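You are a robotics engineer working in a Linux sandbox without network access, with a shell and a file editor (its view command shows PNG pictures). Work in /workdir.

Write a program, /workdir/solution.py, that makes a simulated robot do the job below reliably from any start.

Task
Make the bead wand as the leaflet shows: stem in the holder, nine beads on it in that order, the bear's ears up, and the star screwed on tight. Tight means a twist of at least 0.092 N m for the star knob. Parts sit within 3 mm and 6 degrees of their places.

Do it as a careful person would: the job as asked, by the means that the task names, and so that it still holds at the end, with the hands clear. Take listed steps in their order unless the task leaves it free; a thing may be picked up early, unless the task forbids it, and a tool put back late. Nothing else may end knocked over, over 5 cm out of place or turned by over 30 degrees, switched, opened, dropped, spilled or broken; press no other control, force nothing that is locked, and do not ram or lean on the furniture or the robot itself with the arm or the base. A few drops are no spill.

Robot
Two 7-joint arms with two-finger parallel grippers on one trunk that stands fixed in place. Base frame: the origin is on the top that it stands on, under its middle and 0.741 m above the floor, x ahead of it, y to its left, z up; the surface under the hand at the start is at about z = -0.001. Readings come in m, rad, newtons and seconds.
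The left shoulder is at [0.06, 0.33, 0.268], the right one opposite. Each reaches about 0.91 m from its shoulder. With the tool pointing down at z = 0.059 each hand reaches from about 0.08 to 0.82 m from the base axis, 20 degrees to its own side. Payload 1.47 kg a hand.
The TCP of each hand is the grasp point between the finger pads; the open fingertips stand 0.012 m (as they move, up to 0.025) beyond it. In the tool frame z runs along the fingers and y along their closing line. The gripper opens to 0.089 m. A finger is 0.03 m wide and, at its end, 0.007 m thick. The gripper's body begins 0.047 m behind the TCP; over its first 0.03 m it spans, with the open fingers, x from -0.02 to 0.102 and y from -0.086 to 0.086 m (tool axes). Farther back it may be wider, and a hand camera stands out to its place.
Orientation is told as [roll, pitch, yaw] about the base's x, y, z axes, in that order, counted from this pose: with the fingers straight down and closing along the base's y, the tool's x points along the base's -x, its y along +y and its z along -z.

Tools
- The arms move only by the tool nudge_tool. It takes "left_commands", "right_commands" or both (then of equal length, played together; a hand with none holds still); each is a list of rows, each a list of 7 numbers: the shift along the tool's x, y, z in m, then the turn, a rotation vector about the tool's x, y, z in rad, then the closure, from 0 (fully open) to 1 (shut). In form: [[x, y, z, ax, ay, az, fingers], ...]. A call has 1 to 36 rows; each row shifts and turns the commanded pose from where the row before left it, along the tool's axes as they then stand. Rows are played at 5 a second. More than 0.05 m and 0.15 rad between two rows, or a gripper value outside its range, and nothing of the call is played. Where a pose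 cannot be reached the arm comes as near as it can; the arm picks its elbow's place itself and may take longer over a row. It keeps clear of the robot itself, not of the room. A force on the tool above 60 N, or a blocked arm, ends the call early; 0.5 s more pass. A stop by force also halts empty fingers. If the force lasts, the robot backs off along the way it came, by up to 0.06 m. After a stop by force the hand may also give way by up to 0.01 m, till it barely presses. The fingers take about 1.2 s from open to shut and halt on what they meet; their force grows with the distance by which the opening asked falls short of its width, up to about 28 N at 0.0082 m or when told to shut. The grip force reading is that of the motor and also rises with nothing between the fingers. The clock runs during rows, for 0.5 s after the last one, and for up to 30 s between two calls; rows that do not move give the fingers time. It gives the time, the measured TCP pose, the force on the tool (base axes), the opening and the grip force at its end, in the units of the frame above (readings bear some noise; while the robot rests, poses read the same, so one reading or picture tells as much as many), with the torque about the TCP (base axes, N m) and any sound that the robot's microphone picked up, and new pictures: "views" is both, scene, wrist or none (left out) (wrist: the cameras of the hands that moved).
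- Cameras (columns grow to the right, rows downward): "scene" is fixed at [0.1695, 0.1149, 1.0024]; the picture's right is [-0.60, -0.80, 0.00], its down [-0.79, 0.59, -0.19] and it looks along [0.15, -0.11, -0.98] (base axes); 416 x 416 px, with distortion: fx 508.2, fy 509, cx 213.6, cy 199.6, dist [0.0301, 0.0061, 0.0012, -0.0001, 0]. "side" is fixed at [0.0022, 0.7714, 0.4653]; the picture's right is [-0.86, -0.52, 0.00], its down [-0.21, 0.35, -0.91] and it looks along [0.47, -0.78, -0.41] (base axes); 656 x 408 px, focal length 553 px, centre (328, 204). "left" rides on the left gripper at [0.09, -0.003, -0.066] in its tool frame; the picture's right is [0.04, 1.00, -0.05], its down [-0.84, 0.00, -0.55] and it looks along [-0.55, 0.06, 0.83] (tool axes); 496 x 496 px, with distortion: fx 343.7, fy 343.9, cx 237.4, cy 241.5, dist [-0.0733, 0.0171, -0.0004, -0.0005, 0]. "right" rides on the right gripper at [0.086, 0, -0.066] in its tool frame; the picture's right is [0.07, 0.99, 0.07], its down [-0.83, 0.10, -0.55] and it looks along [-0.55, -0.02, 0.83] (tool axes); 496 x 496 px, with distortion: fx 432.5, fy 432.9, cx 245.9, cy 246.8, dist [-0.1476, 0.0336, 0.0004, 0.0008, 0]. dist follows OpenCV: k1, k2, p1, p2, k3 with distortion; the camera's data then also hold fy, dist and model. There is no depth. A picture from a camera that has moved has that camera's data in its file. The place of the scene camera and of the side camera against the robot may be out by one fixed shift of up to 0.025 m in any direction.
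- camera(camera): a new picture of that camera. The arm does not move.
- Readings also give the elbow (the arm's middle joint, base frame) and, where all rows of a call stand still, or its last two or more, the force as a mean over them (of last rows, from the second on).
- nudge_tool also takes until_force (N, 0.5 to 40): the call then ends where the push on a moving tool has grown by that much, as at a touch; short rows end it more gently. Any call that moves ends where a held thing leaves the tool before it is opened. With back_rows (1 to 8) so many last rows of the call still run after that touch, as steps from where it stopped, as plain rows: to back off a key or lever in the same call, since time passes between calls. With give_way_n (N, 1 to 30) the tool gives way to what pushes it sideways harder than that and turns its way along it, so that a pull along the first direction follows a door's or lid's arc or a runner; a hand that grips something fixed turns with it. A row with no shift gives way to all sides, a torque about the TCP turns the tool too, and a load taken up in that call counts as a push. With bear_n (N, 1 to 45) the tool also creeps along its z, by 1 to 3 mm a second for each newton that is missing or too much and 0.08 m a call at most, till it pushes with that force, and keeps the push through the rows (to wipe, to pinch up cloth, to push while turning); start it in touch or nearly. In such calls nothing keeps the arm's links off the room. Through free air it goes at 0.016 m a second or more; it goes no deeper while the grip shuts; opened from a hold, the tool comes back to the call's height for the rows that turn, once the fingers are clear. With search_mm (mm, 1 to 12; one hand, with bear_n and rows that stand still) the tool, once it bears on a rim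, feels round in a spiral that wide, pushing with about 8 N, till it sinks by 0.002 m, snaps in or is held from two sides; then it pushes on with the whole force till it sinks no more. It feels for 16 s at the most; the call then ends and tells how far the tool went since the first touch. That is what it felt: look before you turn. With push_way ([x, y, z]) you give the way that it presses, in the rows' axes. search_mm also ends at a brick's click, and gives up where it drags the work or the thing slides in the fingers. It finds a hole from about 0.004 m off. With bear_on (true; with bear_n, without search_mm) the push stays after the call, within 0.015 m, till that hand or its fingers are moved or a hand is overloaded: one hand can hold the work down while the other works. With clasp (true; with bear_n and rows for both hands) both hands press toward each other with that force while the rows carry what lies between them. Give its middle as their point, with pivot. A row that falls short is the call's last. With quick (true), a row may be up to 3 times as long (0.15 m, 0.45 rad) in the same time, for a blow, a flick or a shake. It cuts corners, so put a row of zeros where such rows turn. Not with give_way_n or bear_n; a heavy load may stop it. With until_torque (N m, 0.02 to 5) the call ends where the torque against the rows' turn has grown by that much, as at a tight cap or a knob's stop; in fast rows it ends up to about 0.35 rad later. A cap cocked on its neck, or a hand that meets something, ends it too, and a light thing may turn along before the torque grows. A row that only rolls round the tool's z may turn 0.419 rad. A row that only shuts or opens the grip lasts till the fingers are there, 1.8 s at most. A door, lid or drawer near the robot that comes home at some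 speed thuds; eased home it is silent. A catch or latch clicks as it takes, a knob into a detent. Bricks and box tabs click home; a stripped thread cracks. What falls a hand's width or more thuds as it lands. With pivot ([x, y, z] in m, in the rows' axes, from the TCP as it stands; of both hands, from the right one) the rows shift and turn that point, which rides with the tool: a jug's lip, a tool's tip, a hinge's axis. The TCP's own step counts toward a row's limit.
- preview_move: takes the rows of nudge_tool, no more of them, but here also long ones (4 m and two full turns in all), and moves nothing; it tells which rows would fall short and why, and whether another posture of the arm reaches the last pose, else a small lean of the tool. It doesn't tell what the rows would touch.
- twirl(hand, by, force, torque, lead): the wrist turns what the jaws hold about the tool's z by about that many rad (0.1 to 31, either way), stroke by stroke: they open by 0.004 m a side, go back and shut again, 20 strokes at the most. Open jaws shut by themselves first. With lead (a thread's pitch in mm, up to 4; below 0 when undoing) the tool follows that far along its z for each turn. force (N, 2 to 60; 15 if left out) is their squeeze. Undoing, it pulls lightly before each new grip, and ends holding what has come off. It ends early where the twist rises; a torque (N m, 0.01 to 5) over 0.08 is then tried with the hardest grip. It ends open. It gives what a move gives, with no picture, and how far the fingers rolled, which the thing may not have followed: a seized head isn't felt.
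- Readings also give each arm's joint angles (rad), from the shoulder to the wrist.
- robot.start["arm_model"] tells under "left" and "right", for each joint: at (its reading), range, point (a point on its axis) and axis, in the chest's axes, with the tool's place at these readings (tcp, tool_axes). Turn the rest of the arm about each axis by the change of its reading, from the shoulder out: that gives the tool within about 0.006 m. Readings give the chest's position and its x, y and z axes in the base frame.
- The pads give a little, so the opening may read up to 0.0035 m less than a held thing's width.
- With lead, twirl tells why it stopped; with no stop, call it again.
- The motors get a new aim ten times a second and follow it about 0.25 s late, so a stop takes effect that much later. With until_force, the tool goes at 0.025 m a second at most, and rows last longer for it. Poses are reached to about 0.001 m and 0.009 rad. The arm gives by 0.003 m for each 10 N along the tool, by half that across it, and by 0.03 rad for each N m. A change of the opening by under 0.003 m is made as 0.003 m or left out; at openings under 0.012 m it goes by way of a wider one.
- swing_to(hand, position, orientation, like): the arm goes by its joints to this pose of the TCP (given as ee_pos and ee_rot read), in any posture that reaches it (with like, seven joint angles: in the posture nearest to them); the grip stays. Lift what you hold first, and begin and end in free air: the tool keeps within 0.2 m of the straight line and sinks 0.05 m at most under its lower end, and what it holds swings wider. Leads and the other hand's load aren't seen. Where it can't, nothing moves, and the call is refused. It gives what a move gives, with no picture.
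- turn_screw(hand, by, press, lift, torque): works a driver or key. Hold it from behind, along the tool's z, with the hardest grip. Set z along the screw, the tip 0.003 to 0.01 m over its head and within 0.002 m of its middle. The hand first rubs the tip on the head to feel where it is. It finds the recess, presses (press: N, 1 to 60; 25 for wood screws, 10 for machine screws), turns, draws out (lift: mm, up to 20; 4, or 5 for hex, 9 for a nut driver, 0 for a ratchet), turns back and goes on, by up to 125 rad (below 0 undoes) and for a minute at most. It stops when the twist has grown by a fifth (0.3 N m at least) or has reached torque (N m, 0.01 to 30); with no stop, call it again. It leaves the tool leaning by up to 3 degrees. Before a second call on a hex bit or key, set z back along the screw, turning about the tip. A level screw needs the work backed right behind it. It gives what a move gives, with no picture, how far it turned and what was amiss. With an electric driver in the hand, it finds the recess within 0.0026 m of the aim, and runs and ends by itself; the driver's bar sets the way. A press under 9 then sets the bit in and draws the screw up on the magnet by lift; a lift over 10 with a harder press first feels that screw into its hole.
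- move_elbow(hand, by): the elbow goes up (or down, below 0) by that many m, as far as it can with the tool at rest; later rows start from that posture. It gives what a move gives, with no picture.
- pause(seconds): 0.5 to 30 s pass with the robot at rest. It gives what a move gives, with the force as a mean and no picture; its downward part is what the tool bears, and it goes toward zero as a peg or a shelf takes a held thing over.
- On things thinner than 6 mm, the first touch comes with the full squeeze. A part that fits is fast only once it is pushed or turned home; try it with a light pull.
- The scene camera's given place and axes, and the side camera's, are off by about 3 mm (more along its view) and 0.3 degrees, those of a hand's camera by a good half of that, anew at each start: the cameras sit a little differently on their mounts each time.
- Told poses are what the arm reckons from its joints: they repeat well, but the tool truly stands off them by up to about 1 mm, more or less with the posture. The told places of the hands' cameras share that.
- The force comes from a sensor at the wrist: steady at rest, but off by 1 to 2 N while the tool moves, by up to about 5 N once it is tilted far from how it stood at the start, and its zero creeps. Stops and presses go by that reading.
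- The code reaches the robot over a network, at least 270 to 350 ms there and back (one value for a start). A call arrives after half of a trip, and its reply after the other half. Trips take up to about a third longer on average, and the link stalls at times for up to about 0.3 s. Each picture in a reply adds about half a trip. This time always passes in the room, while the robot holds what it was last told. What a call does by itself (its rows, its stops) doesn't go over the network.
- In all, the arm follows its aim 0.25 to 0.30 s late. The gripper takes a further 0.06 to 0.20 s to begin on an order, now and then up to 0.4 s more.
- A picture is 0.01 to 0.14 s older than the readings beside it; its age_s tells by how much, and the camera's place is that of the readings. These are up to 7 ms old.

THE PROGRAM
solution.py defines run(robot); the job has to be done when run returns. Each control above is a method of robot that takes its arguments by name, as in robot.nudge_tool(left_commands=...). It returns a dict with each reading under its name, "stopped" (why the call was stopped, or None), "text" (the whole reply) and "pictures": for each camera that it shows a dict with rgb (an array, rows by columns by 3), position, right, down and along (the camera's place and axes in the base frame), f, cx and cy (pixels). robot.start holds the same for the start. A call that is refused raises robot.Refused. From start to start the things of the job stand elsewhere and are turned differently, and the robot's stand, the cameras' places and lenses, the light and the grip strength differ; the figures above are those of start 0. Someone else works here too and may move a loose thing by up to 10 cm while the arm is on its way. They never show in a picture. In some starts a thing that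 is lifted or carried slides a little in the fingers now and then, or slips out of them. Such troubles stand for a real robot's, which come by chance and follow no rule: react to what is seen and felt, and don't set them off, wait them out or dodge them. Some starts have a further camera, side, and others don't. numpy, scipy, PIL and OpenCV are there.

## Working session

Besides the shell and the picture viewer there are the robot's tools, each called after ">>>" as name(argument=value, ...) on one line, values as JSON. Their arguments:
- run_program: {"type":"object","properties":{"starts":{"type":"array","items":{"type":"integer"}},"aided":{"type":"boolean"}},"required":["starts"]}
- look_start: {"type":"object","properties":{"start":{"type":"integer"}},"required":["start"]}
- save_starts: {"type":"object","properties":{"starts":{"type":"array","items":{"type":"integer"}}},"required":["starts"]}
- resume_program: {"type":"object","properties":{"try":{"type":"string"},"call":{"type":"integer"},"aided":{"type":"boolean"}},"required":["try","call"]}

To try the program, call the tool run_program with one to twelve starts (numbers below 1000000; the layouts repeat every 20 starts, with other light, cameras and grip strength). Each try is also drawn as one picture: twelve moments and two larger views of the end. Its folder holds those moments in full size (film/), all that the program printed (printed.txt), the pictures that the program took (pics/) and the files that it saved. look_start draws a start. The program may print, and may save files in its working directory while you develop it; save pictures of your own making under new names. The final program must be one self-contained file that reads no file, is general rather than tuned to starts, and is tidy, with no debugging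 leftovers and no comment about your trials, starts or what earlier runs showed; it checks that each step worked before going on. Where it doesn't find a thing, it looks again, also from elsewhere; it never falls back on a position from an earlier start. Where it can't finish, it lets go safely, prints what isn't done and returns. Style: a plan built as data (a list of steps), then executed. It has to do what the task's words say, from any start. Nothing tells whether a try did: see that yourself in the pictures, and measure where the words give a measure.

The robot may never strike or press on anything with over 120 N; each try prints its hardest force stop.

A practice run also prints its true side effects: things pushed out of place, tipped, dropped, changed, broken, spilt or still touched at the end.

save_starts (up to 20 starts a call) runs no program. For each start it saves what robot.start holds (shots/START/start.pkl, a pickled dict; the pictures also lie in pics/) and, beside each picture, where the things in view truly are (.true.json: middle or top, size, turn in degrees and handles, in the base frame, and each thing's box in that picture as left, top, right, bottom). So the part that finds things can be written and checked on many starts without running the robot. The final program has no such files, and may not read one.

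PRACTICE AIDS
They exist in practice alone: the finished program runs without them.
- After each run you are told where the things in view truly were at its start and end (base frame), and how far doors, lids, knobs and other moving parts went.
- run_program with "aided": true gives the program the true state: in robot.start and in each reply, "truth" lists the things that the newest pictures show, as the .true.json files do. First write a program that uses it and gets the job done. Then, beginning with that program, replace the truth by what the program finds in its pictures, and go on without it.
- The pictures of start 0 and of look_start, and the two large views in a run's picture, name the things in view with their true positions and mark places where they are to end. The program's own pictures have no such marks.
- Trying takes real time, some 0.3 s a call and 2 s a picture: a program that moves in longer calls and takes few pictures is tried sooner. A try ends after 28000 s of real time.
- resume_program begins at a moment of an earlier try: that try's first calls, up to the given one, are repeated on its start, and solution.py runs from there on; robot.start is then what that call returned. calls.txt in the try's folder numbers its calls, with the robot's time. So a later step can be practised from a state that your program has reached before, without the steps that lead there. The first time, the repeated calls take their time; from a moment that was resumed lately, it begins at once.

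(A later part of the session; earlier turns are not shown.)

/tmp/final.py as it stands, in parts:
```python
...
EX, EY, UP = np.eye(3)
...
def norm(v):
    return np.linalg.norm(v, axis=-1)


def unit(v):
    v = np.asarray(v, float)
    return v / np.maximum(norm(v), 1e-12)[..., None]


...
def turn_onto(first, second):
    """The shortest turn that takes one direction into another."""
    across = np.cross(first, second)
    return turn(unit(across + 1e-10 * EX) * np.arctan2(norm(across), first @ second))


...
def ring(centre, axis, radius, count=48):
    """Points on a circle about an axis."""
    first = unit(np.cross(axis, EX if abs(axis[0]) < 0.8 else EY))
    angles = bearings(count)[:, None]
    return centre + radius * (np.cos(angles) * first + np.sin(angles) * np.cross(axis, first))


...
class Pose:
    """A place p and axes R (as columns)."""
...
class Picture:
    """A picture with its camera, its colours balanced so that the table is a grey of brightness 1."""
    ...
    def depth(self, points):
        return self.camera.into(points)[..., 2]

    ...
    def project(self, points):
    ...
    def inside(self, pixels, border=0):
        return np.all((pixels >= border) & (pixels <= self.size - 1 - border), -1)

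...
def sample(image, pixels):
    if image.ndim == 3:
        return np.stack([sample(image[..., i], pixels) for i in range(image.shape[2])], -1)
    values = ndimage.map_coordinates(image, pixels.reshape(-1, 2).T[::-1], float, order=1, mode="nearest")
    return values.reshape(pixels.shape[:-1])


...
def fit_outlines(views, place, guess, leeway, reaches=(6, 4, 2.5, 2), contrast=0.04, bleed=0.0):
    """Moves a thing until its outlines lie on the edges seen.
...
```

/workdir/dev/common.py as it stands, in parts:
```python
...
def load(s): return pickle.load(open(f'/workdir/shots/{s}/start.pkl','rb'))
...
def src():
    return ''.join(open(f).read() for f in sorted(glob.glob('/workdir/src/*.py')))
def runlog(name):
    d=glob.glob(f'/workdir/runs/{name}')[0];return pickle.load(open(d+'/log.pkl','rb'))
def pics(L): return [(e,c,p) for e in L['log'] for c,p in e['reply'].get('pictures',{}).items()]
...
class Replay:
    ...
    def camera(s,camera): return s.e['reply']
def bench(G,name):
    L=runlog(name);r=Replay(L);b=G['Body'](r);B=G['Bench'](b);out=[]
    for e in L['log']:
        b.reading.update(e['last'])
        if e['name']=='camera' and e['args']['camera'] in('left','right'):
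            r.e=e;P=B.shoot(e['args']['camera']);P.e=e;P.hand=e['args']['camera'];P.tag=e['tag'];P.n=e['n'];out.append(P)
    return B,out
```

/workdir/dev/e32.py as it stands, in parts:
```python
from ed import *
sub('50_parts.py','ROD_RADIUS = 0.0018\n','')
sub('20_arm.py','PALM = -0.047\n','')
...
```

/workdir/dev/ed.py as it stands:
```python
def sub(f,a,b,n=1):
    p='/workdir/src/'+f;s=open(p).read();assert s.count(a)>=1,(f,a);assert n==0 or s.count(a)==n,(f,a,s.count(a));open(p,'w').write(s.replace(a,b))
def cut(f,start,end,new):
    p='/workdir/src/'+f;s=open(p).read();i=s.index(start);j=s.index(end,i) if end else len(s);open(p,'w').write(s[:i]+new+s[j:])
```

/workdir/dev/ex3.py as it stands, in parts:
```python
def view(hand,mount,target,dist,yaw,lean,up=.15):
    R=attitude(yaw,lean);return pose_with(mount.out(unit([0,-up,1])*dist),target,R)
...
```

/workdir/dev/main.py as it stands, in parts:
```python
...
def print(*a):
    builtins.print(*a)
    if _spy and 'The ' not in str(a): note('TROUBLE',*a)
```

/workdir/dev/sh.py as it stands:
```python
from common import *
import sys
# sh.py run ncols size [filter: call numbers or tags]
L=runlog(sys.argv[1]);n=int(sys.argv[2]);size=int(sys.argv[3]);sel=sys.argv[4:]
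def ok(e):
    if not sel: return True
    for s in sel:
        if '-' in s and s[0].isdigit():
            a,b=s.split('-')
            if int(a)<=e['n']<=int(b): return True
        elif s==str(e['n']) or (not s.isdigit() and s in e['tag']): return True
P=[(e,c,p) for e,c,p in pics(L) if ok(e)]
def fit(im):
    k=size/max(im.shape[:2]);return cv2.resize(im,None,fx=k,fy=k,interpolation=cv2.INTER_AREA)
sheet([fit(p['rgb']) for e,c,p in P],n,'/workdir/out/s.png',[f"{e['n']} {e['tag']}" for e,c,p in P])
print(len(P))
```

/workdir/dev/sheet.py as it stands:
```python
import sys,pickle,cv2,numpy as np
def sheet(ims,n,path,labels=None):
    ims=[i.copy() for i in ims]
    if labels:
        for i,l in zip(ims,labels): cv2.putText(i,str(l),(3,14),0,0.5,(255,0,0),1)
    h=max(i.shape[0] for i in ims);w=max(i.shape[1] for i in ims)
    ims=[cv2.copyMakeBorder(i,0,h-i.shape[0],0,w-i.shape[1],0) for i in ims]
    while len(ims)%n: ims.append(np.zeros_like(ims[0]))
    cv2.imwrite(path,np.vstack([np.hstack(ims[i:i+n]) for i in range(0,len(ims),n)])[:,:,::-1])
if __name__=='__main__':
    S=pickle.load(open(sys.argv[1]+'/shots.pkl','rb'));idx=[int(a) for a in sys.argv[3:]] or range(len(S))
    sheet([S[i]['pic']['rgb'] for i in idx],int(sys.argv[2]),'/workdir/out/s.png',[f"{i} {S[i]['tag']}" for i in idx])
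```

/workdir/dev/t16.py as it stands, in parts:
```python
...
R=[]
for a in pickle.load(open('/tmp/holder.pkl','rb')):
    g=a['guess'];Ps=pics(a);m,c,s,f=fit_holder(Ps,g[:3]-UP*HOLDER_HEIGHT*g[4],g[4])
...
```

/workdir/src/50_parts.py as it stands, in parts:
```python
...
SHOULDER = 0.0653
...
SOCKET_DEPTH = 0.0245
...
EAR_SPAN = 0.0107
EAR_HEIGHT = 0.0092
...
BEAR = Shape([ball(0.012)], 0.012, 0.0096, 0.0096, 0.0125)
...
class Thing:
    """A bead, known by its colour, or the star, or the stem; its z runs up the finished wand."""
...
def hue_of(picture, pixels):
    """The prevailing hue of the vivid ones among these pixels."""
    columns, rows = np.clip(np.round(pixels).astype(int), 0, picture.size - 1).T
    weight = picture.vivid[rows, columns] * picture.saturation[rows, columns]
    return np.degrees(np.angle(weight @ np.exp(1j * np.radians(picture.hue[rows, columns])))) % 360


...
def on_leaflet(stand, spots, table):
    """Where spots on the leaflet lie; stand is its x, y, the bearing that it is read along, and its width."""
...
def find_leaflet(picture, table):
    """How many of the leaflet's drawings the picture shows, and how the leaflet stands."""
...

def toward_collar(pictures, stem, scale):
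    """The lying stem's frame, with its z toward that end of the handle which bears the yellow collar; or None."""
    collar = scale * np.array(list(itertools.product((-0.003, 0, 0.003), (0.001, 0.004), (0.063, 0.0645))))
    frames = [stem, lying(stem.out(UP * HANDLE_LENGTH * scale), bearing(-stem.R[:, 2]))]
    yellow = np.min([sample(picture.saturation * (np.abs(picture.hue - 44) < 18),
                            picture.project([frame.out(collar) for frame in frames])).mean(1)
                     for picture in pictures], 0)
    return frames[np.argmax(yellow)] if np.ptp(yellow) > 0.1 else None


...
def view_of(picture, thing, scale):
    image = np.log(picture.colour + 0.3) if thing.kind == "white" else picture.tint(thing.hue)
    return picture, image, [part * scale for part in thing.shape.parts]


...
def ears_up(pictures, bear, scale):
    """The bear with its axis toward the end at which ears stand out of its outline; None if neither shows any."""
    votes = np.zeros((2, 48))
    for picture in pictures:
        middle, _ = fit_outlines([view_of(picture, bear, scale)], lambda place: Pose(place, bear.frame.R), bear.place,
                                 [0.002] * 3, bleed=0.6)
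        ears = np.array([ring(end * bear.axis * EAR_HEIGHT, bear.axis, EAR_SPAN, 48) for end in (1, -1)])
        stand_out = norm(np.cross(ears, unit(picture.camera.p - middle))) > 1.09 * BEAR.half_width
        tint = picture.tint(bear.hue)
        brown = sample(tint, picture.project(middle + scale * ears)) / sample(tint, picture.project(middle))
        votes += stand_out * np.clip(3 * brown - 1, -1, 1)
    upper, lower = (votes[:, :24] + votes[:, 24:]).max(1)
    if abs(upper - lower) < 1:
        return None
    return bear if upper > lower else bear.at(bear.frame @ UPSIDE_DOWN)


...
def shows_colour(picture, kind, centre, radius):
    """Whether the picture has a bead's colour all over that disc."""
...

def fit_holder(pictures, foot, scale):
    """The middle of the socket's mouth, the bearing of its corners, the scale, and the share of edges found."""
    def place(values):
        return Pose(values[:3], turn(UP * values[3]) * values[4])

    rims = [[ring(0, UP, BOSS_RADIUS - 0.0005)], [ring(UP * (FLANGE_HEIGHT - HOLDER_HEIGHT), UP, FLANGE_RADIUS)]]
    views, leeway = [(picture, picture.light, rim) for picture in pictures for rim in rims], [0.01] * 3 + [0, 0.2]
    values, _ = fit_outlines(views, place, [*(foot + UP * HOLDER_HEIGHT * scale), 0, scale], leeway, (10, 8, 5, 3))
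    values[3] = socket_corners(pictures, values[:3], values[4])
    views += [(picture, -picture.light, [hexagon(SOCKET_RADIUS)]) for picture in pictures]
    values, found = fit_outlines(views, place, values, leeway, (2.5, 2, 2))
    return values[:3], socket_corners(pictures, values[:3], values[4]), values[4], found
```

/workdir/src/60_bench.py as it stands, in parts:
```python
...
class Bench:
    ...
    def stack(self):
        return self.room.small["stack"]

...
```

```bash
cd /workdir/dev && grep -n "brown" ../runs/026_start72/notes.txt | cut -c1-170; python - <<'E'
from common import *
for run,a,b,w in (('026_start72',74,92,'white ring'),('026_start63',224,242,'blue cube'),('026_start97',288,308,'white ring')):
    L=runlog(run)
    for e in L['log']:
        if a<=e['n']<=b and e['name']=='camera': print(run,e['n'],e['tag'],[t['centre'] for t in e['reply'].get('truth') or [] if w in t['name']])
E
n=$(grep "examine ('brown" ../runs/026_start72/notes.txt | tail -1 | sed 's/\[\([0-9]*\)\].*/\1/'); python sh.py 026_start72 3 350 $((n-7))-$n
```

```text
1:[7] read_leaflet ['white', 'purple', 'yellow', 'pink', 'brown', 'green', 'blue', 'pink', 'white']
7:[37] examine ('brown', ([322.8, -184.6, 7.3], [0.0, 0.0, 1.0]))
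54:[200] examine ('brown', ([322.9, -184.4, 6.0], [0.0, 0.0, 1.0]))
55:[212] take brown left cost 1.5 at [324.3, -184.9, 6.0] axis [0. 0. 1.] hold [-8.1, -0.0, 17.8] w 0.0271 table -0.0049
56:[213] measure_held brown hold [-8.1, 0.0, 17.8] lean 45.9 found 1.00 open 0.0271 err [0.3, -0.3, 1.6] tilt 0 true 0
57:[218] measure_held brown hold [-8.1, 0.0, 17.8] lean 45.9 found 1.00 open 0.0271 err [0.9, -0.2, 1.4] tilt 0 true 0
026_start72 75 take [[0.399, -0.481, 0.0], [0.372, -0.19, 0.0]]
026_start72 84 bead_sits [[0.399, -0.481, 0.0], [0.359, -0.273, 0.0]]
026_start72 86 examine [[0.399, -0.481, 0.0], [0.359, -0.273, 0.0]]
026_start72 88 examine [[0.399, -0.481, 0.0], [0.359, -0.273, 0.0]]
026_start72 91 take [[0.399, -0.481, 0.0], [0.359, -0.273, 0.0]]
026_start63 225 take [[0.209, 0.342, 0.001]]
026_start63 234 bead_sits [[0.187, 0.396, 0.001]]
026_start63 237 examine [[0.187, 0.396, 0.001]]
026_start63 239 examine [[0.187, 0.396, 0.001]]
026_start63 242 take [[0.187, 0.396, 0.001]]
026_start97 290 take [[0.343, 0.184, 0.0], [0.257, -0.093, 0.082]]
026_start97 299 bead_sits [[0.417, 0.205, 0.0], [0.257, -0.093, 0.082]]
026_start97 303 examine [[0.417, 0.205, 0.0], [0.257, -0.093, 0.082]]
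026_start97 305 examine [[0.417, 0.205, 0.0], [0.257, -0.093, 0.082]]
026_start97 308 take [[0.417, 0.205, 0.0], [0.257, -0.093, 0.082]]
3
```

View /workdir/out/s.png

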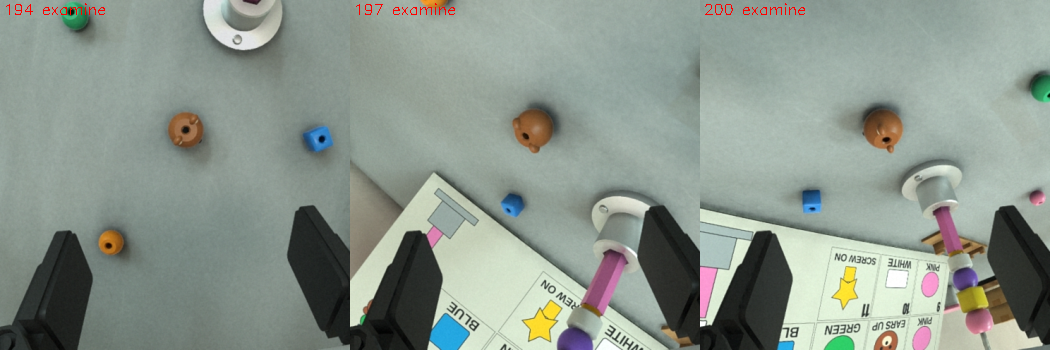

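```bash
cd /workdir/dev && cat > e33.py <<'E'
from ed import *
cut('50_parts.py','''        middle, _ = fit_outlines([view_of(picture, bear, scale)]''','''    upper, lower = (votes''','''        view = view_of(picture, bear, scale)
        middle, found = fit_outlines([view], lambda p: Pose(p, bear.frame.R), bear.place, [0.002] * 3, bleed=0.6)
        sight = unit(picture.camera.p - middle)
        ears = np.array([ring(end * bear.axis * EAR_HEIGHT, bear.axis, EAR_SPAN, 48) for end in (1, -1)])
        on_ears, on_head = (sample(view[1], picture.project(middle + scale * points))
                            for points in (ears, ring(0, sight, 0.6 * BEAR.half_width)))
        if found > 0.5:
            stand_out = norm(np.cross(ears, sight)) > 1.09 * BEAR.half_width
            votes += stand_out * np.clip(3 * on_ears / max(np.median(on_head), 0.05) - 1, -1, 1)
''')
E
python e33.py; cat > t17.py <<'E'
from common import *
import sys,common
exec(src().replace('    if abs(upper - lower) < 1:','    OUT.append((round(float(upper),1),round(float(lower),1)))\n    if abs(upper - lower) < 1:'))
for d in sorted(sum([glob.glob('/workdir/runs/'+g) for g in sys.argv[1:]],[])):
    name=d.split('/')[-1]
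    try: L=pickle.load(open(d+'/log.pkl','rb'))
    except Exception: continue
    H=[f for f in L['fits'] if f['by']=='fit_holder'];s=H[-1]['values'][4]
    import re
    ex=[(int(l[1:l.index(']')]),eval(l[l.index('('):])[1]) for l in open(d+'/notes.txt') if "examine ('brown', ([" in l]
    keys={f['views'][0][0] for f in L['fits'] if f['by']=='ears_up'}
    cams=[e for e in L['log'] if e['name']=='camera']
    idx=[i for i,e in enumerate(cams) if float(np.asarray(list(e['reply']['pictures'].values())[0]['rgb'],np.float32)[::7,::7].sum()) in keys]
    L['log']=[e for i,e in enumerate(cams) if i<8 or i in idx];common.runlog=lambda n:L
    B,Ps=common.bench(globals(),name);Ps=Ps[8:];last=0;res=[]
    for n,(p,ax) in ex:
        Q=[P for P in Ps if last<P.n<=n];last=n;OUT=[]
        p=np.array(p)/1e3;t=Thing('brown',Pose(p,turn_onto(UP,unit(ax))),0);t.hue=hue_of(Q[0],Q[0].project(ring(p,UP,0.008)))
        ears_up(Q,t,s);res.append((len(Q),ax[2],OUT[0]))
    print(name,res)
E
python t17.py '01[7-9]*' '02[0-6]*' | cut -c1-170
```

```text
017_start11 []
017_start12 []
017_start13 []
017_start14 []
017_start15 []
017_start16 []
017_start17 []
017_start18 []
017_start19 []
017_start8 []
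018_start22 []
018_start27 []
018_start35 []
019_start22 [(3, 1.0, (2.0, -1.0)), (3, -0.23, (2.0, -0.8))]
019_start27 [(3, 1.0, (2.0, -0.9)), (3, 1.0, (2.0, -0.7)), (3, 0.29, (1.0, -0.9))]
019_start38 [(3, 1.0, (2.0, -0.7)), (3, 0.26, (3.0, -1.0)), (4, 0.09, (1.1, -1.9)), (3, 0.28, (3.0, -1.8)), (5, 0.27, (6.0, -1.0)), (4, 0.22, (6.0, -1.0)), (3, 0.25, (4.0
020_start18 [(3, 1.0, (2.0, -0.9))]
020_start38 [(3, 1.0, (2.0, -0.7))]
021_start40 [(3, 1.0, (2.0, -0.7))]
021_start41 [(3, 1.0, (2.0, -1.0)), (3, 1.0, (2.0, -1.0))]
021_start42 [(3, 1.0, (2.0, -0.7))]
021_start43 [(3, 1.0, (2.0, -0.9))]
021_start44 [(3, 1.0, (2.0, -0.8))]
021_start45 [(3, 1.0, (2.0, -0.9))]
021_start46 [(3, 1.0, (2.0, -1.0))]
021_start47 [(3, 1.0, (2.0, -0.9))]
021_start48 [(3, 1.0, (2.0, -0.8))]
021_start49 [(3, 1.0, (2.0, -1.0))]
021_start50 [(3, 1.0, (2.0, -1.0))]
021_start51 [(3, 1.0, (2.0, -0.7)), (3, 1.0, (2.0, -0.7))]
022_start52 [(3, 1.0, (2.0, -1.0))]
022_start53 [(3, 1.0, (2.0, -1.0))]
022_start54 [(3, 1.0, (2.0, -1.0))]
022_start55 [(3, 1.0, (2.0, -0.7))]
022_start56 [(3, 1.0, (2.0, -0.7)), (3, 1.0, (2.0, -0.8))]
022_start57 [(3, 1.0, (2.0, -1.0))]
022_start59 [(3, 1.0, (2.0, -0.8))]
022_start62 [(3, 1.0, (2.0, -1.0))]
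022_start68 [(3, 1.0, (2.0, -1.0))]
022_start78 [(3, 1.0, (2.0, -1.0))]
026_start52 [(3, 1.0, (2.0, -1.0)), (3, 1.0, (2.0, -0.7))]
026_start57 [(3, 1.0, (2.0, -1.0)), (3, 1.0, (2.0, -1.0))]
026_start63 [(3, 1.0, (2.0, -1.0))]
026_start72 [(3, 1.0, (2.0, -0.8)), (3, 1.0, (2.0, -0.9))]
026_start78 [(3, 1.0, (2.0, -0.8))]
026_start97 [(3, 1.0, (2.0, -0.6)), (3, 1.0, (2.0, -0.9))]
```

```bash
cd /workdir && cat src/*.py > solution.py && awk 'length>120{print FILENAME": "FNR}' solution.py; python -c "import solution" && cp solution.py dev/final_v1.py; ls runs/026_start52; df -h /workdir | tail -1
```

```text
calls.txt
film
film.png
log.pkl
notes.txt
pics
printed.txt
solution.py
/dev/vda        252G  8.6G   73G  11% /
```

>>> run_program(starts=[100,101,102,103,104,105,106,107,108,109])

```text
start 100: the program ran to its end; ended at 919 s after 452 calls; force stops 0; side effects: none; picture: runs/027_start100/film.png
truly, at the start (base frame, m): wand stem middle [0.48, 0.205, 0.016], turned -5.0 degrees; white ring bead middle [0.322, 0.332, 0.004], turned 7.0 degrees; purple round bead middle [0.332, 0.049, 0.006], turned -154.0 degrees; yellow cube bead middle [0.195, -0.117, 0.006], turned 55.0 degrees; pink round bead middle [0.349, 0.225, 0.006], turned 83.0 degrees; bear head bead middle [0.247, -0.003, 0.009], turned -62.0 degrees; green round bead middle [0.383, 0.135, 0.006], turned 154.0 degrees; blue cube bead middle [0.353, -0.028, 0.006], turned -56.0 degrees; pink round bead middle [0.48, -0.261, 0.006], turned 77.0 degrees; white ring bead middle [0.328, 0.15, 0.004], turned -42.0 degrees; star knob middle [0.43, -0.037, 0.005], turned 38.0 degrees; red cube bead middle [0.402, 0.246, 0.006], turned -98.0 degrees; wand leaflet middle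 [0.629, 0.007, 0.134], turned -99.0 degrees; orange round bead middle [0.258, -0.142, 0.006], turned -139.0 degrees; yellow lidded tub middle [0.595, -0.457, 0.031], turned -106.0 degrees
truly, at the end (base frame, m): wand stem middle [0.369, 0.049, 0.11], turned 80.0 degrees; white ring bead middle [0.368, 0.049, 0.201], turned -87.0 degrees; purple round bead middle [0.369, 0.049, 0.092], turned -178.0 degrees; yellow cube bead middle [0.369, 0.049, 0.107], turned 89.0 degrees; pink round bead middle [0.368, 0.049, 0.122], turned 35.0 degrees; bear head bead middle [0.369, 0.048, 0.14], turned -43.0 degrees; green round bead middle [0.368, 0.048, 0.158], turned 126.0 degrees; blue cube bead middle [0.368, 0.049, 0.173], turned -70.0 degrees; pink round bead middle [0.369, 0.049, 0.188], turned 115.0 degrees; white ring bead middle [0.368, 0.048, 0.08], turned -49.0 degrees; star knob middle [0.369, 0.049, 0.227], turned 10.0 degrees; red cube bead middle [0.402, 0.246, 0.006], turned -98.0 degrees; orange round bead middle [0.258, -0.142, 0.006], turned -139.0 degrees
The star is tightened with 0.143 N m.
The bead wand is finished.

start 101: the program ran to its end; ended at 896 s after 465 calls; force stops 0; side effects: none; picture: runs/027_start101/film.png
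truly, at the start (base frame, m): wand stem middle [0.39, -0.011, 0.007], turned 3.0 degrees; white ring bead middle [0.423, -0.224, -0.005], turned 52.0 degrees; purple round bead middle [0.116, -0.567, -0.002], turned 116.0 degrees; yellow cube bead middle [0.273, -0.233, -0.002], turned -10.0 degrees; pink round bead middle [0.265, -0.27, -0.002], turned 116.0 degrees; bear head bead middle [0.387, -0.159, 0.0], turned -53.0 degrees; green round bead middle [0.377, -0.479, -0.002], turned 47.0 degrees; blue cube bead middle [0.283, -0.041, -0.002], turned -65.0 degrees; pink round bead middle [0.288, 0.066, -0.002], turned -116.0 degrees; white ring bead middle [0.188, -0.181, -0.005], turned -174.0 degrees; star knob middle [0.26, -0.47, -0.004], turned 21.0 degrees; wand leaflet middle [0.575, -0.176, 0.129], turned -88.0 degrees; red cube bead middle [0.301, 0.004, -0.002], turned -109.0 degrees; orange round bead middle [0.249, -0.397, -0.002], turned -158.0 degrees; yellow lidded tub middle [0.637, -0.633, 0.022], turned -52.0 degrees
truly, at the end (base frame, m): wand stem middle [0.311, -0.186, 0.1], turned -90.0 degrees; white ring bead middle [0.311, -0.186, 0.189], turned 100.0 degrees; purple round bead middle [0.311, -0.186, 0.082], turned -134.0 degrees; yellow cube bead middle [0.312, -0.187, 0.097], turned 20.0 degrees; pink round bead middle [0.311, -0.186, 0.112], turned 115.0 degrees; bear head bead middle [0.311, -0.186, 0.129], turned -68.0 degrees; green round bead middle [0.311, -0.186, 0.147], turned 71.0 degrees; blue cube bead middle [0.31, -0.186, 0.161], turned -48.0 degrees; pink round bead middle [0.311, -0.186, 0.176], turned 109.0 degrees; white ring bead middle [0.311, -0.187, 0.07], turned -152.0 degrees; star knob middle [0.311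, -0.186, 0.215], turned -32.0 degrees; orange round bead middle [0.249, -0.397, -0.002], turned -158.0 degrees
thread bead 1: the white part is no longer where it was
The star is tightened with 0.143 N m.
The bead wand is finished.

start 102: the program ran to its end; ended at 906 s after 460 calls; force stops 0; side effects: none; picture: runs/027_start102/film.png
truly, at the start (base frame, m): wand stem middle [0.351, 0.206, 0.011], turned 17.0 degrees; white ring bead middle [0.102, 0.243, -0.002], turned -10.0 degrees; purple round bead middle [0.381, -0.093, 0.001], turned 127.0 degrees; yellow cube bead middle [0.299, 0.134, 0.001], turned -156.0 degrees; pink round bead middle [0.402, 0.011, 0.001], turned -20.0 degrees; bear head bead middle [0.416, -0.105, 0.003], turned 44.0 degrees; green round bead middle [0.347, -0.041, 0.001], turned 121.0 degrees; blue cube bead middle [0.173, 0.198, 0.001], turned -3.0 degrees; pink round bead middle [0.246, 0.089, 0.001], turned 119.0 degrees; white ring bead middle [0.297, -0.296, -0.002], turned 103.0 degrees; star knob middle [0.532, -0.225, -0.001], turned 105.0 degrees; wand leaflet middle [0.567, 0.083, 0.126], turned -76.0 degrees; orange round bead middle [0.297, -0.2, 0.001], turned -137.0 degrees; red cube bead middle [0.26, 0.201, 0.001], turned -77.0 degrees; yellow lidded tub middle [0.731, -0.368, 0.022], turned -89.0 degrees
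truly, at the end (base frame, m): wand stem middle [0.312, 0.018, 0.104], turned 102.0 degrees; white ring bead middle [0.312, 0.018, 0.073], turned -9.0 degrees; purple round bead middle [0.312, 0.018, 0.086], turned 139.0 degrees; yellow cube bead middle [0.311, 0.018, 0.1], turned 155.0 degrees; pink round bead middle [0.312, 0.018, 0.115], turned -9.0 degrees; bear head bead middle [0.312, 0.018, 0.133], turned 60.0 degrees; green round bead middle [0.311, 0.018, 0.15], turned 134.0 degrees; blue cube bead middle [0.311, 0.018, 0.165], turned -2.0 degrees; pink round bead middle [0.311, 0.018, 0.18], turned 91.0 degrees; white ring bead middle [0.311, 0.018, 0.193], turned 55.0 degrees; star knob middle [0.312, 0.018, 0.219], turned 37.0 degrees; red cube bead middle [0.26, 0.201, 0.001], turned -77.0 degrees; orange round bead middle [0.297, -0.2, 0.001], turned -137.0 degrees
thread bead 7: the fingers didn't close on the blue part
The star is tightened with 0.144 N m.
The bead wand is finished.

start 103: the program ran to its end; ended at 929 s after 458 calls; force stops 0; side effects: none; picture: runs/027_start103/film.png
truly, at the start (base frame, m): wand stem middle [0.392, 0.171, 0.012], turned 3.0 degrees; white ring bead middle [0.259, 0.012, -0.002], turned -144.0 degrees; purple round bead middle [0.297, -0.112, 0.001], turned 134.0 degrees; yellow cube bead middle [0.29, -0.275, 0.001], turned 9.0 degrees; pink round bead middle [0.247, 0.084, 0.001], turned 6.0 degrees; bear head bead middle [0.379, 0.338, 0.004], turned -79.0 degrees; green round bead middle [0.37, 0.006, 0.001], turned -143.0 degrees; blue cube bead middle [0.209, 0.342, 0.001], turned 37.0 degrees; pink round bead middle [0.428, 0.037, 0.001], turned -151.0 degrees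; white ring bead middle [0.309, -0.352, -0.002], turned -73.0 degrees; star knob middle [0.353, -0.317, -0.001], turned -95.0 degrees; wand leaflet middle [0.568, 0.026, 0.119], turned -89.0 degrees; orange round bead middle [0.257, -0.2, 0.001], turned -104.0 degrees; red cube bead middle [0.296, 0.192, 0.001], turned -89.0 degrees; yellow lidded tub middle [0.642, -0.441, 0.022], turned -98.0 degrees; white lidded tub middle [0.617, 0.421, 0.022], turned -78.0 degrees
truly, at the end (base frame, m): wand stem middle [0.313, -0.001, 0.116], turned -84.0 degrees; white ring bead middle [0.313, -0.002, 0.082], turned -123.0 degrees; purple round bead middle [0.313, -0.001, 0.096], turned 116.0 degrees; yellow cube bead middle [0.314, -0.001, 0.112], turned -39.0 degrees; pink round bead middle [0.313, -0.001, 0.129], turned 32.0 degrees; bear head bead middle [0.314, -0.001, 0.149], turned -118.0 degrees; green round bead middle [0.314, -0.002, 0.168], turned -159.0 degrees; blue cube bead middle [0.314, -0.001, 0.185], turned 94.0 degrees; pink round bead middle [0.314, -0.001, 0.201], turned 148.0 degrees; white ring bead middle [0.314, -0.001, 0.215], turned 26.0 degrees; star knob middle [0.313, -0.001, 0.245], turned 16.0 degrees; orange round bead middle [0.257, -0.2, 0.001], turned -104.0 degrees; red cube bead middle [0.296, 0.192, 0.001], turned -89.0 degrees
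The star is tightened with 0.147 N m.
The bead wand is finished.

start 104: the program ran to its end; ended at 1040 s after 504 calls; force stops 0; side effects: none; picture: runs/027_start104/film.png
truly, at the start (base frame, m): wand stem middle [0.376, 0.181, 0.012], turned 14.0 degrees; white ring bead middle [0.213, 0.032, -0.002], turned -131.0 degrees; purple round bead middle [0.324, -0.094, 0.001], turned 95.0 degrees; yellow cube bead middle [0.27, 0.229, 0.001], turned 22.0 degrees; pink round bead middle [0.39, 0.022, 0.001], turned 66.0 degrees; bear head bead middle [0.173, -0.07, 0.004], turned -92.0 degrees; green round bead middle [0.266, -0.017, 0.001], turned -162.0 degrees; blue cube bead middle [0.409, -0.205, 0.001], turned -120.0 degrees; pink round bead middle [0.308, 0.217, 0.001], turned 24.0 degrees; white ring bead middle [0.368, -0.085, -0.002], turned -12.0 degrees; star knob middle [0.414, -0.276, 0.0], turned -75.0 degrees; wand leaflet middle [0.59, 0.058, 0.125], turned -78.0 degrees; red cube bead middle [0.275, 0.181, 0.001], turned -34.0 degrees; orange round bead middle [0.312, -0.216, 0.001], turned -128.0 degrees; white lidded tub middle [0.551, 0.465, 0.024], turned -93.0 degrees
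truly, at the end (base frame, m): wand stem middle [0.329, -0.001, 0.119], turned -85.0 degrees; white ring bead middle [0.329, -0.001, 0.084], turned -119.0 degrees; purple round bead middle [0.329, 0.0, 0.099], turned 110.0 degrees; yellow cube bead middle [0.33, 0.0, 0.116], turned -56.0 degrees; pink round bead middle [0.329, 0.0, 0.133], turned 33.0 degrees; bear head bead middle [0.329, -0.001, 0.153], turned -101.0 degrees; green round bead middle [0.329, 0.0, 0.173], turned 141.0 degrees; blue cube bead middle [0.329, 0.0, 0.191], turned -169.0 degrees; pink round bead middle [0.329, 0.0, 0.208], turned -57.0 degrees; white ring bead middle [0.329, 0.0, 0.222], turned -14.0 degrees; star knob middle [0.329, -0.001, 0.252], turned -72.0 degrees; orange round bead middle [0.312, -0.216, 0.001], turned -128.0 degrees; red cube bead middle [0.275, 0.181, 0.001], turned -34.0 degrees
thread bead 1: the white part has slipped out of the fingers
start the star on its thread: the star part has shifted in the fingers
start the star on its thread: the star part has shifted in the fingers
The star is tightened with 0.148 N m.
The bead wand is finished.

start 105: the program ran to its end; ended at 958 s after 516 calls; force stops 0; side effects: none; picture: runs/027_start105/film.png
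truly, at the start (base frame, m): wand stem middle [0.395, 0.19, 0.01], turned 1.0 degrees; white ring bead middle [0.237, -0.076, -0.002], turned -81.0 degrees; purple round bead middle [0.246, 0.065, 0.0], turned -63.0 degrees; yellow cube bead middle [0.055, -0.132, 0.0], turned 102.0 degrees; pink round bead middle [0.432, 0.079, 0.0], turned 150.0 degrees; bear head bead middle [0.44, 0.178, 0.003], turned -77.0 degrees; green round bead middle [0.278, 0.193, 0.0], turned -89.0 degrees; blue cube bead middle [0.157, -0.012, 0.0], turned -118.0 degrees; pink round bead middle [0.398, -0.283, 0.0], turned 35.0 degrees; white ring bead middle [0.215, -0.356, -0.002], turned -81.0 degrees; star knob middle [0.357, -0.171, -0.001], turned -153.0 degrees; wand leaflet middle [0.55, 0.026, 0.116], turned -94.0 degrees; red cube bead middle [0.311, 0.224, 0.0], turned -135.0 degrees; orange round bead middle [0.216, -0.171, 0.0], turned -139.0 degrees; yellow lidded tub middle [0.59, -0.452, 0.022], turned -90.0 degrees; white lidded tub middle [0.643, 0.415, 0.022], turned -92.0 degrees
truly, at the end (base frame, m): wand stem middle [0.299, 0.025, 0.105], turned -93.0 degrees; white ring bead middle [0.299, 0.025, 0.074], turned -58.0 degrees; purple round bead middle [0.299, 0.025, 0.086], turned -61.0 degrees; yellow cube bead middle [0.299, 0.024, 0.101], turned 134.0 degrees; pink round bead middle [0.3, 0.024, 0.117], turned 54.0 degrees; bear head bead middle [0.299, 0.025, 0.134], turned -83.0 degrees; green round bead middle [0.299, 0.024, 0.152], turned -139.0 degrees; blue cube bead middle [0.299, 0.024, 0.167], turned -91.0 degrees; pink round bead middle [0.299, 0.024, 0.182], turned -28.0 degrees; white ring bead middle [0.299, 0.024, 0.195], turned -126.0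 degrees; star knob middle [0.299, 0.025, 0.222], turned 89.0 degrees; red cube bead middle [0.311, 0.224, 0.0], turned -135.0 degrees; orange round bead middle [0.216, -0.171, 0.0], turned -139.0 degrees
The star is tightened with 0.140 N m.
The bead wand is finished.

start 106: the program ran to its end; ended at 948 s after 481 calls; force stops 0; side effects: none; picture: runs/027_start106/film.png
truly, at the start (base frame, m): wand stem middle [0.452, 0.09, 0.009], turned -8.0 degrees; white ring bead middle [0.497, 0.199, -0.003], turned -148.0 degrees; purple round bead middle [0.304, -0.129, -0.001], turned 71.0 degrees; yellow cube bead middle [0.263, -0.017, -0.001], turned 167.0 degrees; pink round bead middle [0.428, -0.217, -0.001], turned 67.0 degrees; bear head bead middle [0.457, -0.079, 0.002], turned 52.0 degrees; green round bead middle [0.292, 0.198, -0.001], turned 15.0 degrees; blue cube bead middle [0.176, -0.308, -0.001], turned 105.0 degrees; pink round bead middle [0.282, 0.046, -0.001], turned -12.0 degrees; white ring bead middle [0.369, 0.003, -0.003], turned -92.0 degrees; star knob middle [0.377, -0.139, -0.002], turned 87.0 degrees; wand leaflet middle [0.604, -0.124, 0.126], turned -98.0 degrees; red cube bead middle [0.36, 0.143, -0.001], turned -102.0 degrees; orange round bead middle [0.229, -0.254, -0.001], turned -79.0 degrees; white lidded tub middle [0.71, 0.292, 0.021], turned -87.0 degrees
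truly, at the end (base frame, m): wand stem middle [0.344, -0.068, 0.104], turned -99.0 degrees; white ring bead middle [0.345, -0.067, 0.194], turned -72.0 degrees; purple round bead middle [0.345, -0.067, 0.086], turned 68.0 degrees; yellow cube bead middle [0.344, -0.068, 0.101], turned 154.0 degrees; pink round bead middle [0.345, -0.068, 0.182], turned 74.0 degrees; bear head bead middle [0.345, -0.068, 0.134], turned 168.0 degrees; green round bead middle [0.344, -0.067, 0.151], turned -58.0 degrees; blue cube bead middle [0.344, -0.068, 0.166], turned 108.0 degrees; pink round bead middle [0.345, -0.067, 0.116], turned -58.0 degrees; white ring bead middle [0.345, -0.067, 0.073], turned -136.0 degrees; star knob middle [0.344, -0.068, 0.221], turned -18.0 degrees; orange round bead middle [0.229, -0.254, -0.001], turned -79.0 degrees
thread bead 7: the blue part is no longer where it was
The star is tightened with 0.145 N m.
The bead wand is finished.

start 107: the program ran to its end; ended at 833 s after 426 calls; force stops 0; side effects: none; picture: runs/027_start107/film.png
truly, at the start (base frame, m): wand stem middle [0.407, 0.165, 0.017], turned 59.0 degrees; white ring bead middle [0.247, 0.226, 0.003], turned -120.0 degrees; purple round bead middle [0.463, 0.089, 0.006], turned -170.0 degrees; yellow cube bead middle [0.401, -0.073, 0.006], turned -138.0 degrees; pink round bead middle [0.465, -0.104, 0.006], turned -141.0 degrees; bear head bead middle [0.336, -0.292, 0.009], turned 160.0 degrees; green round bead middle [0.342, -0.142, 0.006], turned -178.0 degrees; blue cube bead middle [0.396, -0.009, 0.006], turned 124.0 degrees; pink round bead middle [0.276, -0.077, 0.006], turned -78.0 degrees; white ring bead middle [0.302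, 0.07, 0.003], turned -152.0 degrees; star knob middle [0.339, -0.233, 0.005], turned 69.0 degrees; orange round bead middle [0.282, -0.226, 0.006], turned -47.0 degrees; red cube bead middle [0.311, 0.174, 0.006], turned -49.0 degrees; wand leaflet middle [0.602, 0.016, 0.124], turned -84.0 degrees; white lidded tub middle [0.616, 0.429, 0.029], turned -76.0 degrees; yellow lidded tub middle [0.706, -0.436, 0.029], turned -94.0 degrees
truly, at the end (base frame, m): wand stem middle [0.34, -0.012, 0.12], turned -82.0 degrees; white ring bead middle [0.341, -0.012, 0.219], turned 155.0 degrees; purple round bead middle [0.341, -0.011, 0.1], turned 142.0 degrees; yellow cube bead middle [0.34, -0.012, 0.116], turned -135.0 degrees; pink round bead middle [0.341, -0.011, 0.205], turned -96.0 degrees; bear head bead middle [0.341, -0.012, 0.152], turned -179.0 degrees; green round bead middle [0.341, -0.011, 0.172], turned 163.0 degrees; blue cube bead middle [0.341, -0.012, 0.188], turned 134.0 degrees; pink round bead middle [0.34, -0.012, 0.133], turned -83.0 degrees; white ring bead middle [0.34, -0.012, 0.086], turned -145.0 degrees; star knob middle [0.34, -0.012, 0.248], turned -60.0 degrees; orange round bead middle [0.282, -0.226, 0.006], turned -47.0 degrees; red cube bead middle [0.311, 0.174, 0.006], turned -49.0 degrees
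The star is tightened with 0.142 N m.
The bead wand is finished.

start 108: the program ran to its end; ended at 926 s after 441 calls; force stops 0; side effects: none; picture: runs/027_start108/film.png
truly, at the start (base frame, m): wand stem middle [0.296, 0.195, 0.014], turned 5.0 degrees; white ring bead middle [0.078, -0.096, 0.001], turned 72.0 degrees; purple round bead middle [0.331, -0.239, 0.003], turned 14.0 degrees; yellow cube bead middle [0.213, 0.129, 0.003], turned -112.0 degrees; pink round bead middle [0.101, -0.005, 0.003], turned 120.0 degrees; bear head bead middle [0.355, 0.307, 0.006], turned -60.0 degrees; green round bead middle [0.152, 0.063, 0.003], turned -91.0 degrees; blue cube bead middle [0.219, 0.175, 0.003], turned 85.0 degrees; pink round bead middle [0.048, 0.107, 0.003], turned -56.0 degrees; white ring bead middle [0.313, -0.042, 0.001], turned 0.0 degrees; star knob middle [0.24, -0.055, 0.002], turned 50.0 degrees; wand leaflet middle [0.482, -0.001, 0.127], turned -84.0 degrees; yellow lidded tub middle [0.572, -0.402, 0.023], turned -132.0 degrees; orange round bead middle [0.174, -0.182, 0.003], turned -55.0 degrees; red cube bead middle [0.194, 0.23, 0.003], turned -71.0 degrees; white lidded tub middle [0.501, 0.452, 0.023], turned -67.0 degrees
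truly, at the end (base frame, m): wand stem middle [0.227, 0.019, 0.118], turned -89.0 degrees; white ring bead middle [0.227, 0.019, 0.217], turned 70.0 degrees; purple round bead middle [0.226, 0.02, 0.098], turned -55.0 degrees; yellow cube bead middle [0.227, 0.019, 0.114], turned -94.0 degrees; pink round bead middle [0.227, 0.019, 0.131], turned 106.0 degrees; bear head bead middle [0.227, 0.019, 0.15], turned -176.0 degrees; green round bead middle [0.226, 0.019, 0.17], turned -118.0 degrees; blue cube bead middle [0.226, 0.019, 0.187], turned 108.0 degrees; pink round bead middle [0.226, 0.019, 0.203], turned -84.0 degrees; white ring bead middle [0.226, 0.019, 0.084], turned -37.0 degrees; star knob middle [0.227, 0.019, 0.246], turned 171.0 degrees; red cube bead middle [0.194, 0.23, 0.003], turned -71.0 degrees; orange round bead middle [0.174, -0.182, 0.003], turned -55.0 degrees
The star is tightened with 0.140 N m.
The bead wand is finished.

start 109: the program ran to its end; ended at 980 s after 483 calls; force stops 0; side effects: none; picture: runs/027_start109/film.png
truly, at the start (base frame, m): wand stem middle [0.356, 0.246, 0.009], turned 5.0 degrees; white ring bead middle [0.314, -0.276, -0.004], turned -100.0 degrees; purple round bead middle [0.216, -0.178, -0.001], turned 82.0 degrees; yellow cube bead middle [0.418, 0.068, -0.001], turned -130.0 degrees; pink round bead middle [0.409, 0.389, -0.001], turned -156.0 degrees; bear head bead middle [0.166, -0.002, 0.001], turned 96.0 degrees; green round bead middle [0.322, -0.156, -0.001], turned -97.0 degrees; blue cube bead middle [0.403, 0.186, -0.001], turned -88.0 degrees; pink round bead middle [0.207, 0.036, -0.001], turned -88.0 degrees; white ring bead middle [0.169, 0.097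, -0.004], turned -168.0 degrees; star knob middle [0.214, -0.026, -0.003], turned -123.0 degrees; wand leaflet middle [0.546, 0.136, 0.132], turned -90.0 degrees; red cube bead middle [0.247, 0.276, -0.001], turned -31.0 degrees; orange round bead middle [0.2, -0.122, -0.001], turned -63.0 degrees; yellow lidded tub middle [0.585, -0.378, 0.02], turned -83.0 degrees; white lidded tub middle [0.58, 0.484, 0.02], turned -100.0 degrees
truly, at the end (base frame, m): wand stem middle [0.273, 0.073, 0.104], turned -90.0 degrees; white ring bead middle [0.273, 0.073, 0.195], turned -160.0 degrees; purple round bead middle [0.273, 0.073, 0.085], turned 77.0 degrees; yellow cube bead middle [0.273, 0.073, 0.101], turned -116.0 degrees; pink round bead middle [0.273, 0.073, 0.182], turned 129.0 degrees; bear head bead middle [0.273, 0.073, 0.134], turned 109.0 degrees; green round bead middle [0.273, 0.073, 0.151], turned -136.0 degrees; blue cube bead middle [0.273, 0.073, 0.167], turned -75.0 degrees; pink round bead middle [0.273, 0.074, 0.116], turned -88.0 degrees; white ring bead middle [0.273, 0.074, 0.073], turned -169.0 degrees; star knob middle [0.273, 0.073, 0.221], turned -99.0 degrees; red cube bead middle [0.247, 0.276, -0.001], turned -31.0 degrees
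thread bead 6: the green part is no longer where it was
The star is tightened with 0.140 N m.
The bead wand is finished.
```

```bash
cd /workdir && cmp solution.py dev/final_v1.py && ls runs/027_start104 runs/027_start104/film | head -30; ls runs/027_start104/pics | tail -12; tail -5 runs/027_start104/calls.txt | cut -c1-200
```

```text
runs/027_start104:
calls.txt
film
film.png
pics
printed.txt
solution.py

runs/027_start104/film:
00_0s.png
01_42s.png
02_87s.png
03_111s.png
04_173s.png
05_246s.png
06_344s.png
07_474s.png
08_655s.png
09_770s.png
10_903s.png
11_1040s.png
455_right.json
455_right.png
458_right.json
458_right.png
460_right.json
460_right.png
469_right.json
469_right.png
471_right.json
471_right.png
533_right.json
533_right.png
500 1030.4 s nudge_tool
501 1032.3 s nudge_tool
502 1034.1 s nudge_tool
503 1035.8 s nudge_tool
504 1039.6 s swing_to
```

View /workdir/runs/027_start104/film.png

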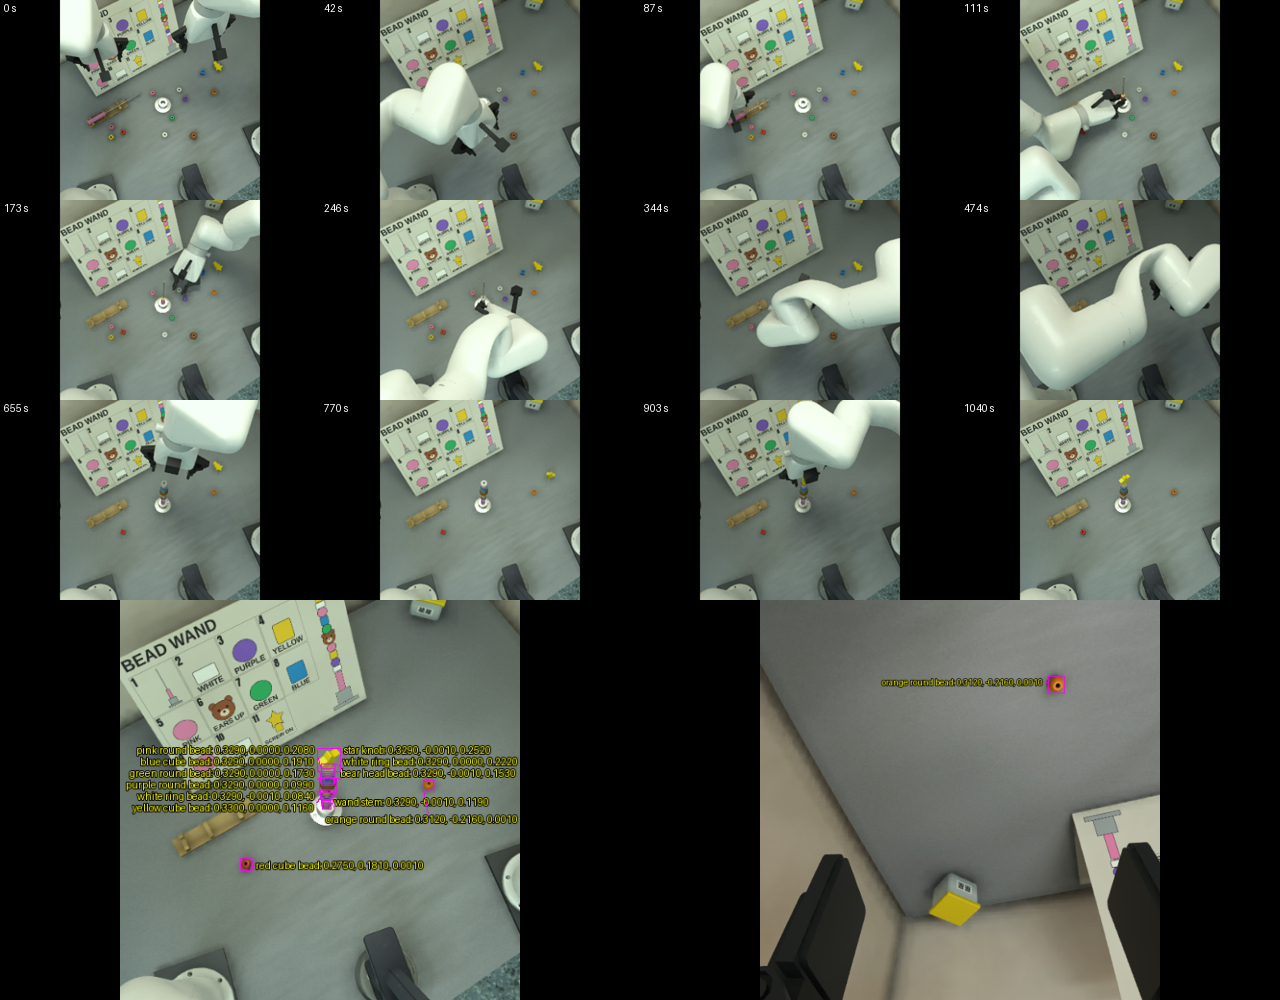

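```bash
cd /workdir/dev && cat ../runs/027_start104/pics/471_right.json | tr -d ' \n' | cut -c1-600; echo; cat > vf.py <<'E'
from common import *
import sys,os
exec(src())
def P_(f):
    d=json.load(open(f));d['rgb']=cv2.imread(f[:-5]+'.png')[...,::-1];d.setdefault('f',d.get('fx'));return Picture(d)
runs=sorted(glob.glob('/workdir/runs/'+sys.argv[1]),key=lambda d:int(d.split('start')[1]))
H={a['layout']:a['old'] for a in pickle.load(open('/tmp/holder.pkl','rb'))}
top=[];bot=[];lf=[]
for d in runs:
    n=int(d.split('start')[1]);v=H[n%20];s=v[4];foot=v[:3]-UP*SOCKET_DEPTH*s;bear=foot+UP*s*(SHOULDER+.0096+3*.0144+.0096)
    Ps=[P_(f) for f in sorted(glob.glob(d+'/pics/*.json')) if 'true' not in f and ('left' in f or 'right' in f) and not os.path.basename(f).startswith('000')]
    C=[]
    for P in Ps:
        t=unit(P.camera.p-bear)
        if P.depth(bear)>0.05 and P.inside(P.project(bear),40) and shows_colour(P,'brown',bear,0.012*s) and norm(P.camera.p-bear)<0.3: C.append((t[2]+2*norm(P.camera.p-bear),P))
    C.sort(key=lambda c:c[0])
    def rect(P,c,w,h,px):
        t=unit(P.camera.p-c);r=unit(np.cross(UP,t));u=np.cross(t,r)
        g=c+np.linspace(-w,w,px)[None,:,None]*r+np.linspace(h,-h,int(px*h/w))[:,None,None]*u
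        m=P.project(g).astype(np.float32);return cv2.remap((255*(P.rgb/255)**.75).astype(np.uint8),m[...,0],m[...,1],cv2.INTER_CUBIC)
    a=np.vstack([rect(c[1],bear+UP*.004,0.022,0.026,130) for c in (C+C)[:2]]);cv2.putText(a,str(n),(2,12),0,.45,(255,0,0),1);top.append(a)
    P=Ps[0];k,st=find_leaflet(P,-0.005);g=np.stack(np.meshgrid(np.linspace(-.5,.5,260),np.linspace(.72,0,187)),-1)
    m=P.project(on_leaflet(st,g,-0.005)).astype(np.float32);lf.append(cv2.remap(P.rgb.astype(np.uint8),m[...,0],m[...,1],cv2.INTER_AREA))
h=len(lf)//2
cv2.imwrite('/workdir/out/s.png',np.vstack([np.hstack(top),np.hstack(lf[:h]),np.hstack(lf[h:])])[...,::-1])
E
python vf.py '027*'
```

```text
{"position":[0.3764,-0.0007,0.4434],"right":[-0.0618,-0.998,0.0152],"down":[-0.9197,0.0628,0.3875],"along":[-0.3877,0.0099,-0.9218],"f":425.1,"cx":238.7,"cy":246.5,"fy":425.4,"dist":[-0.1023,0.0164,-0.0009,-0.0006,0],"model":"radial","age_s":0.044}
```

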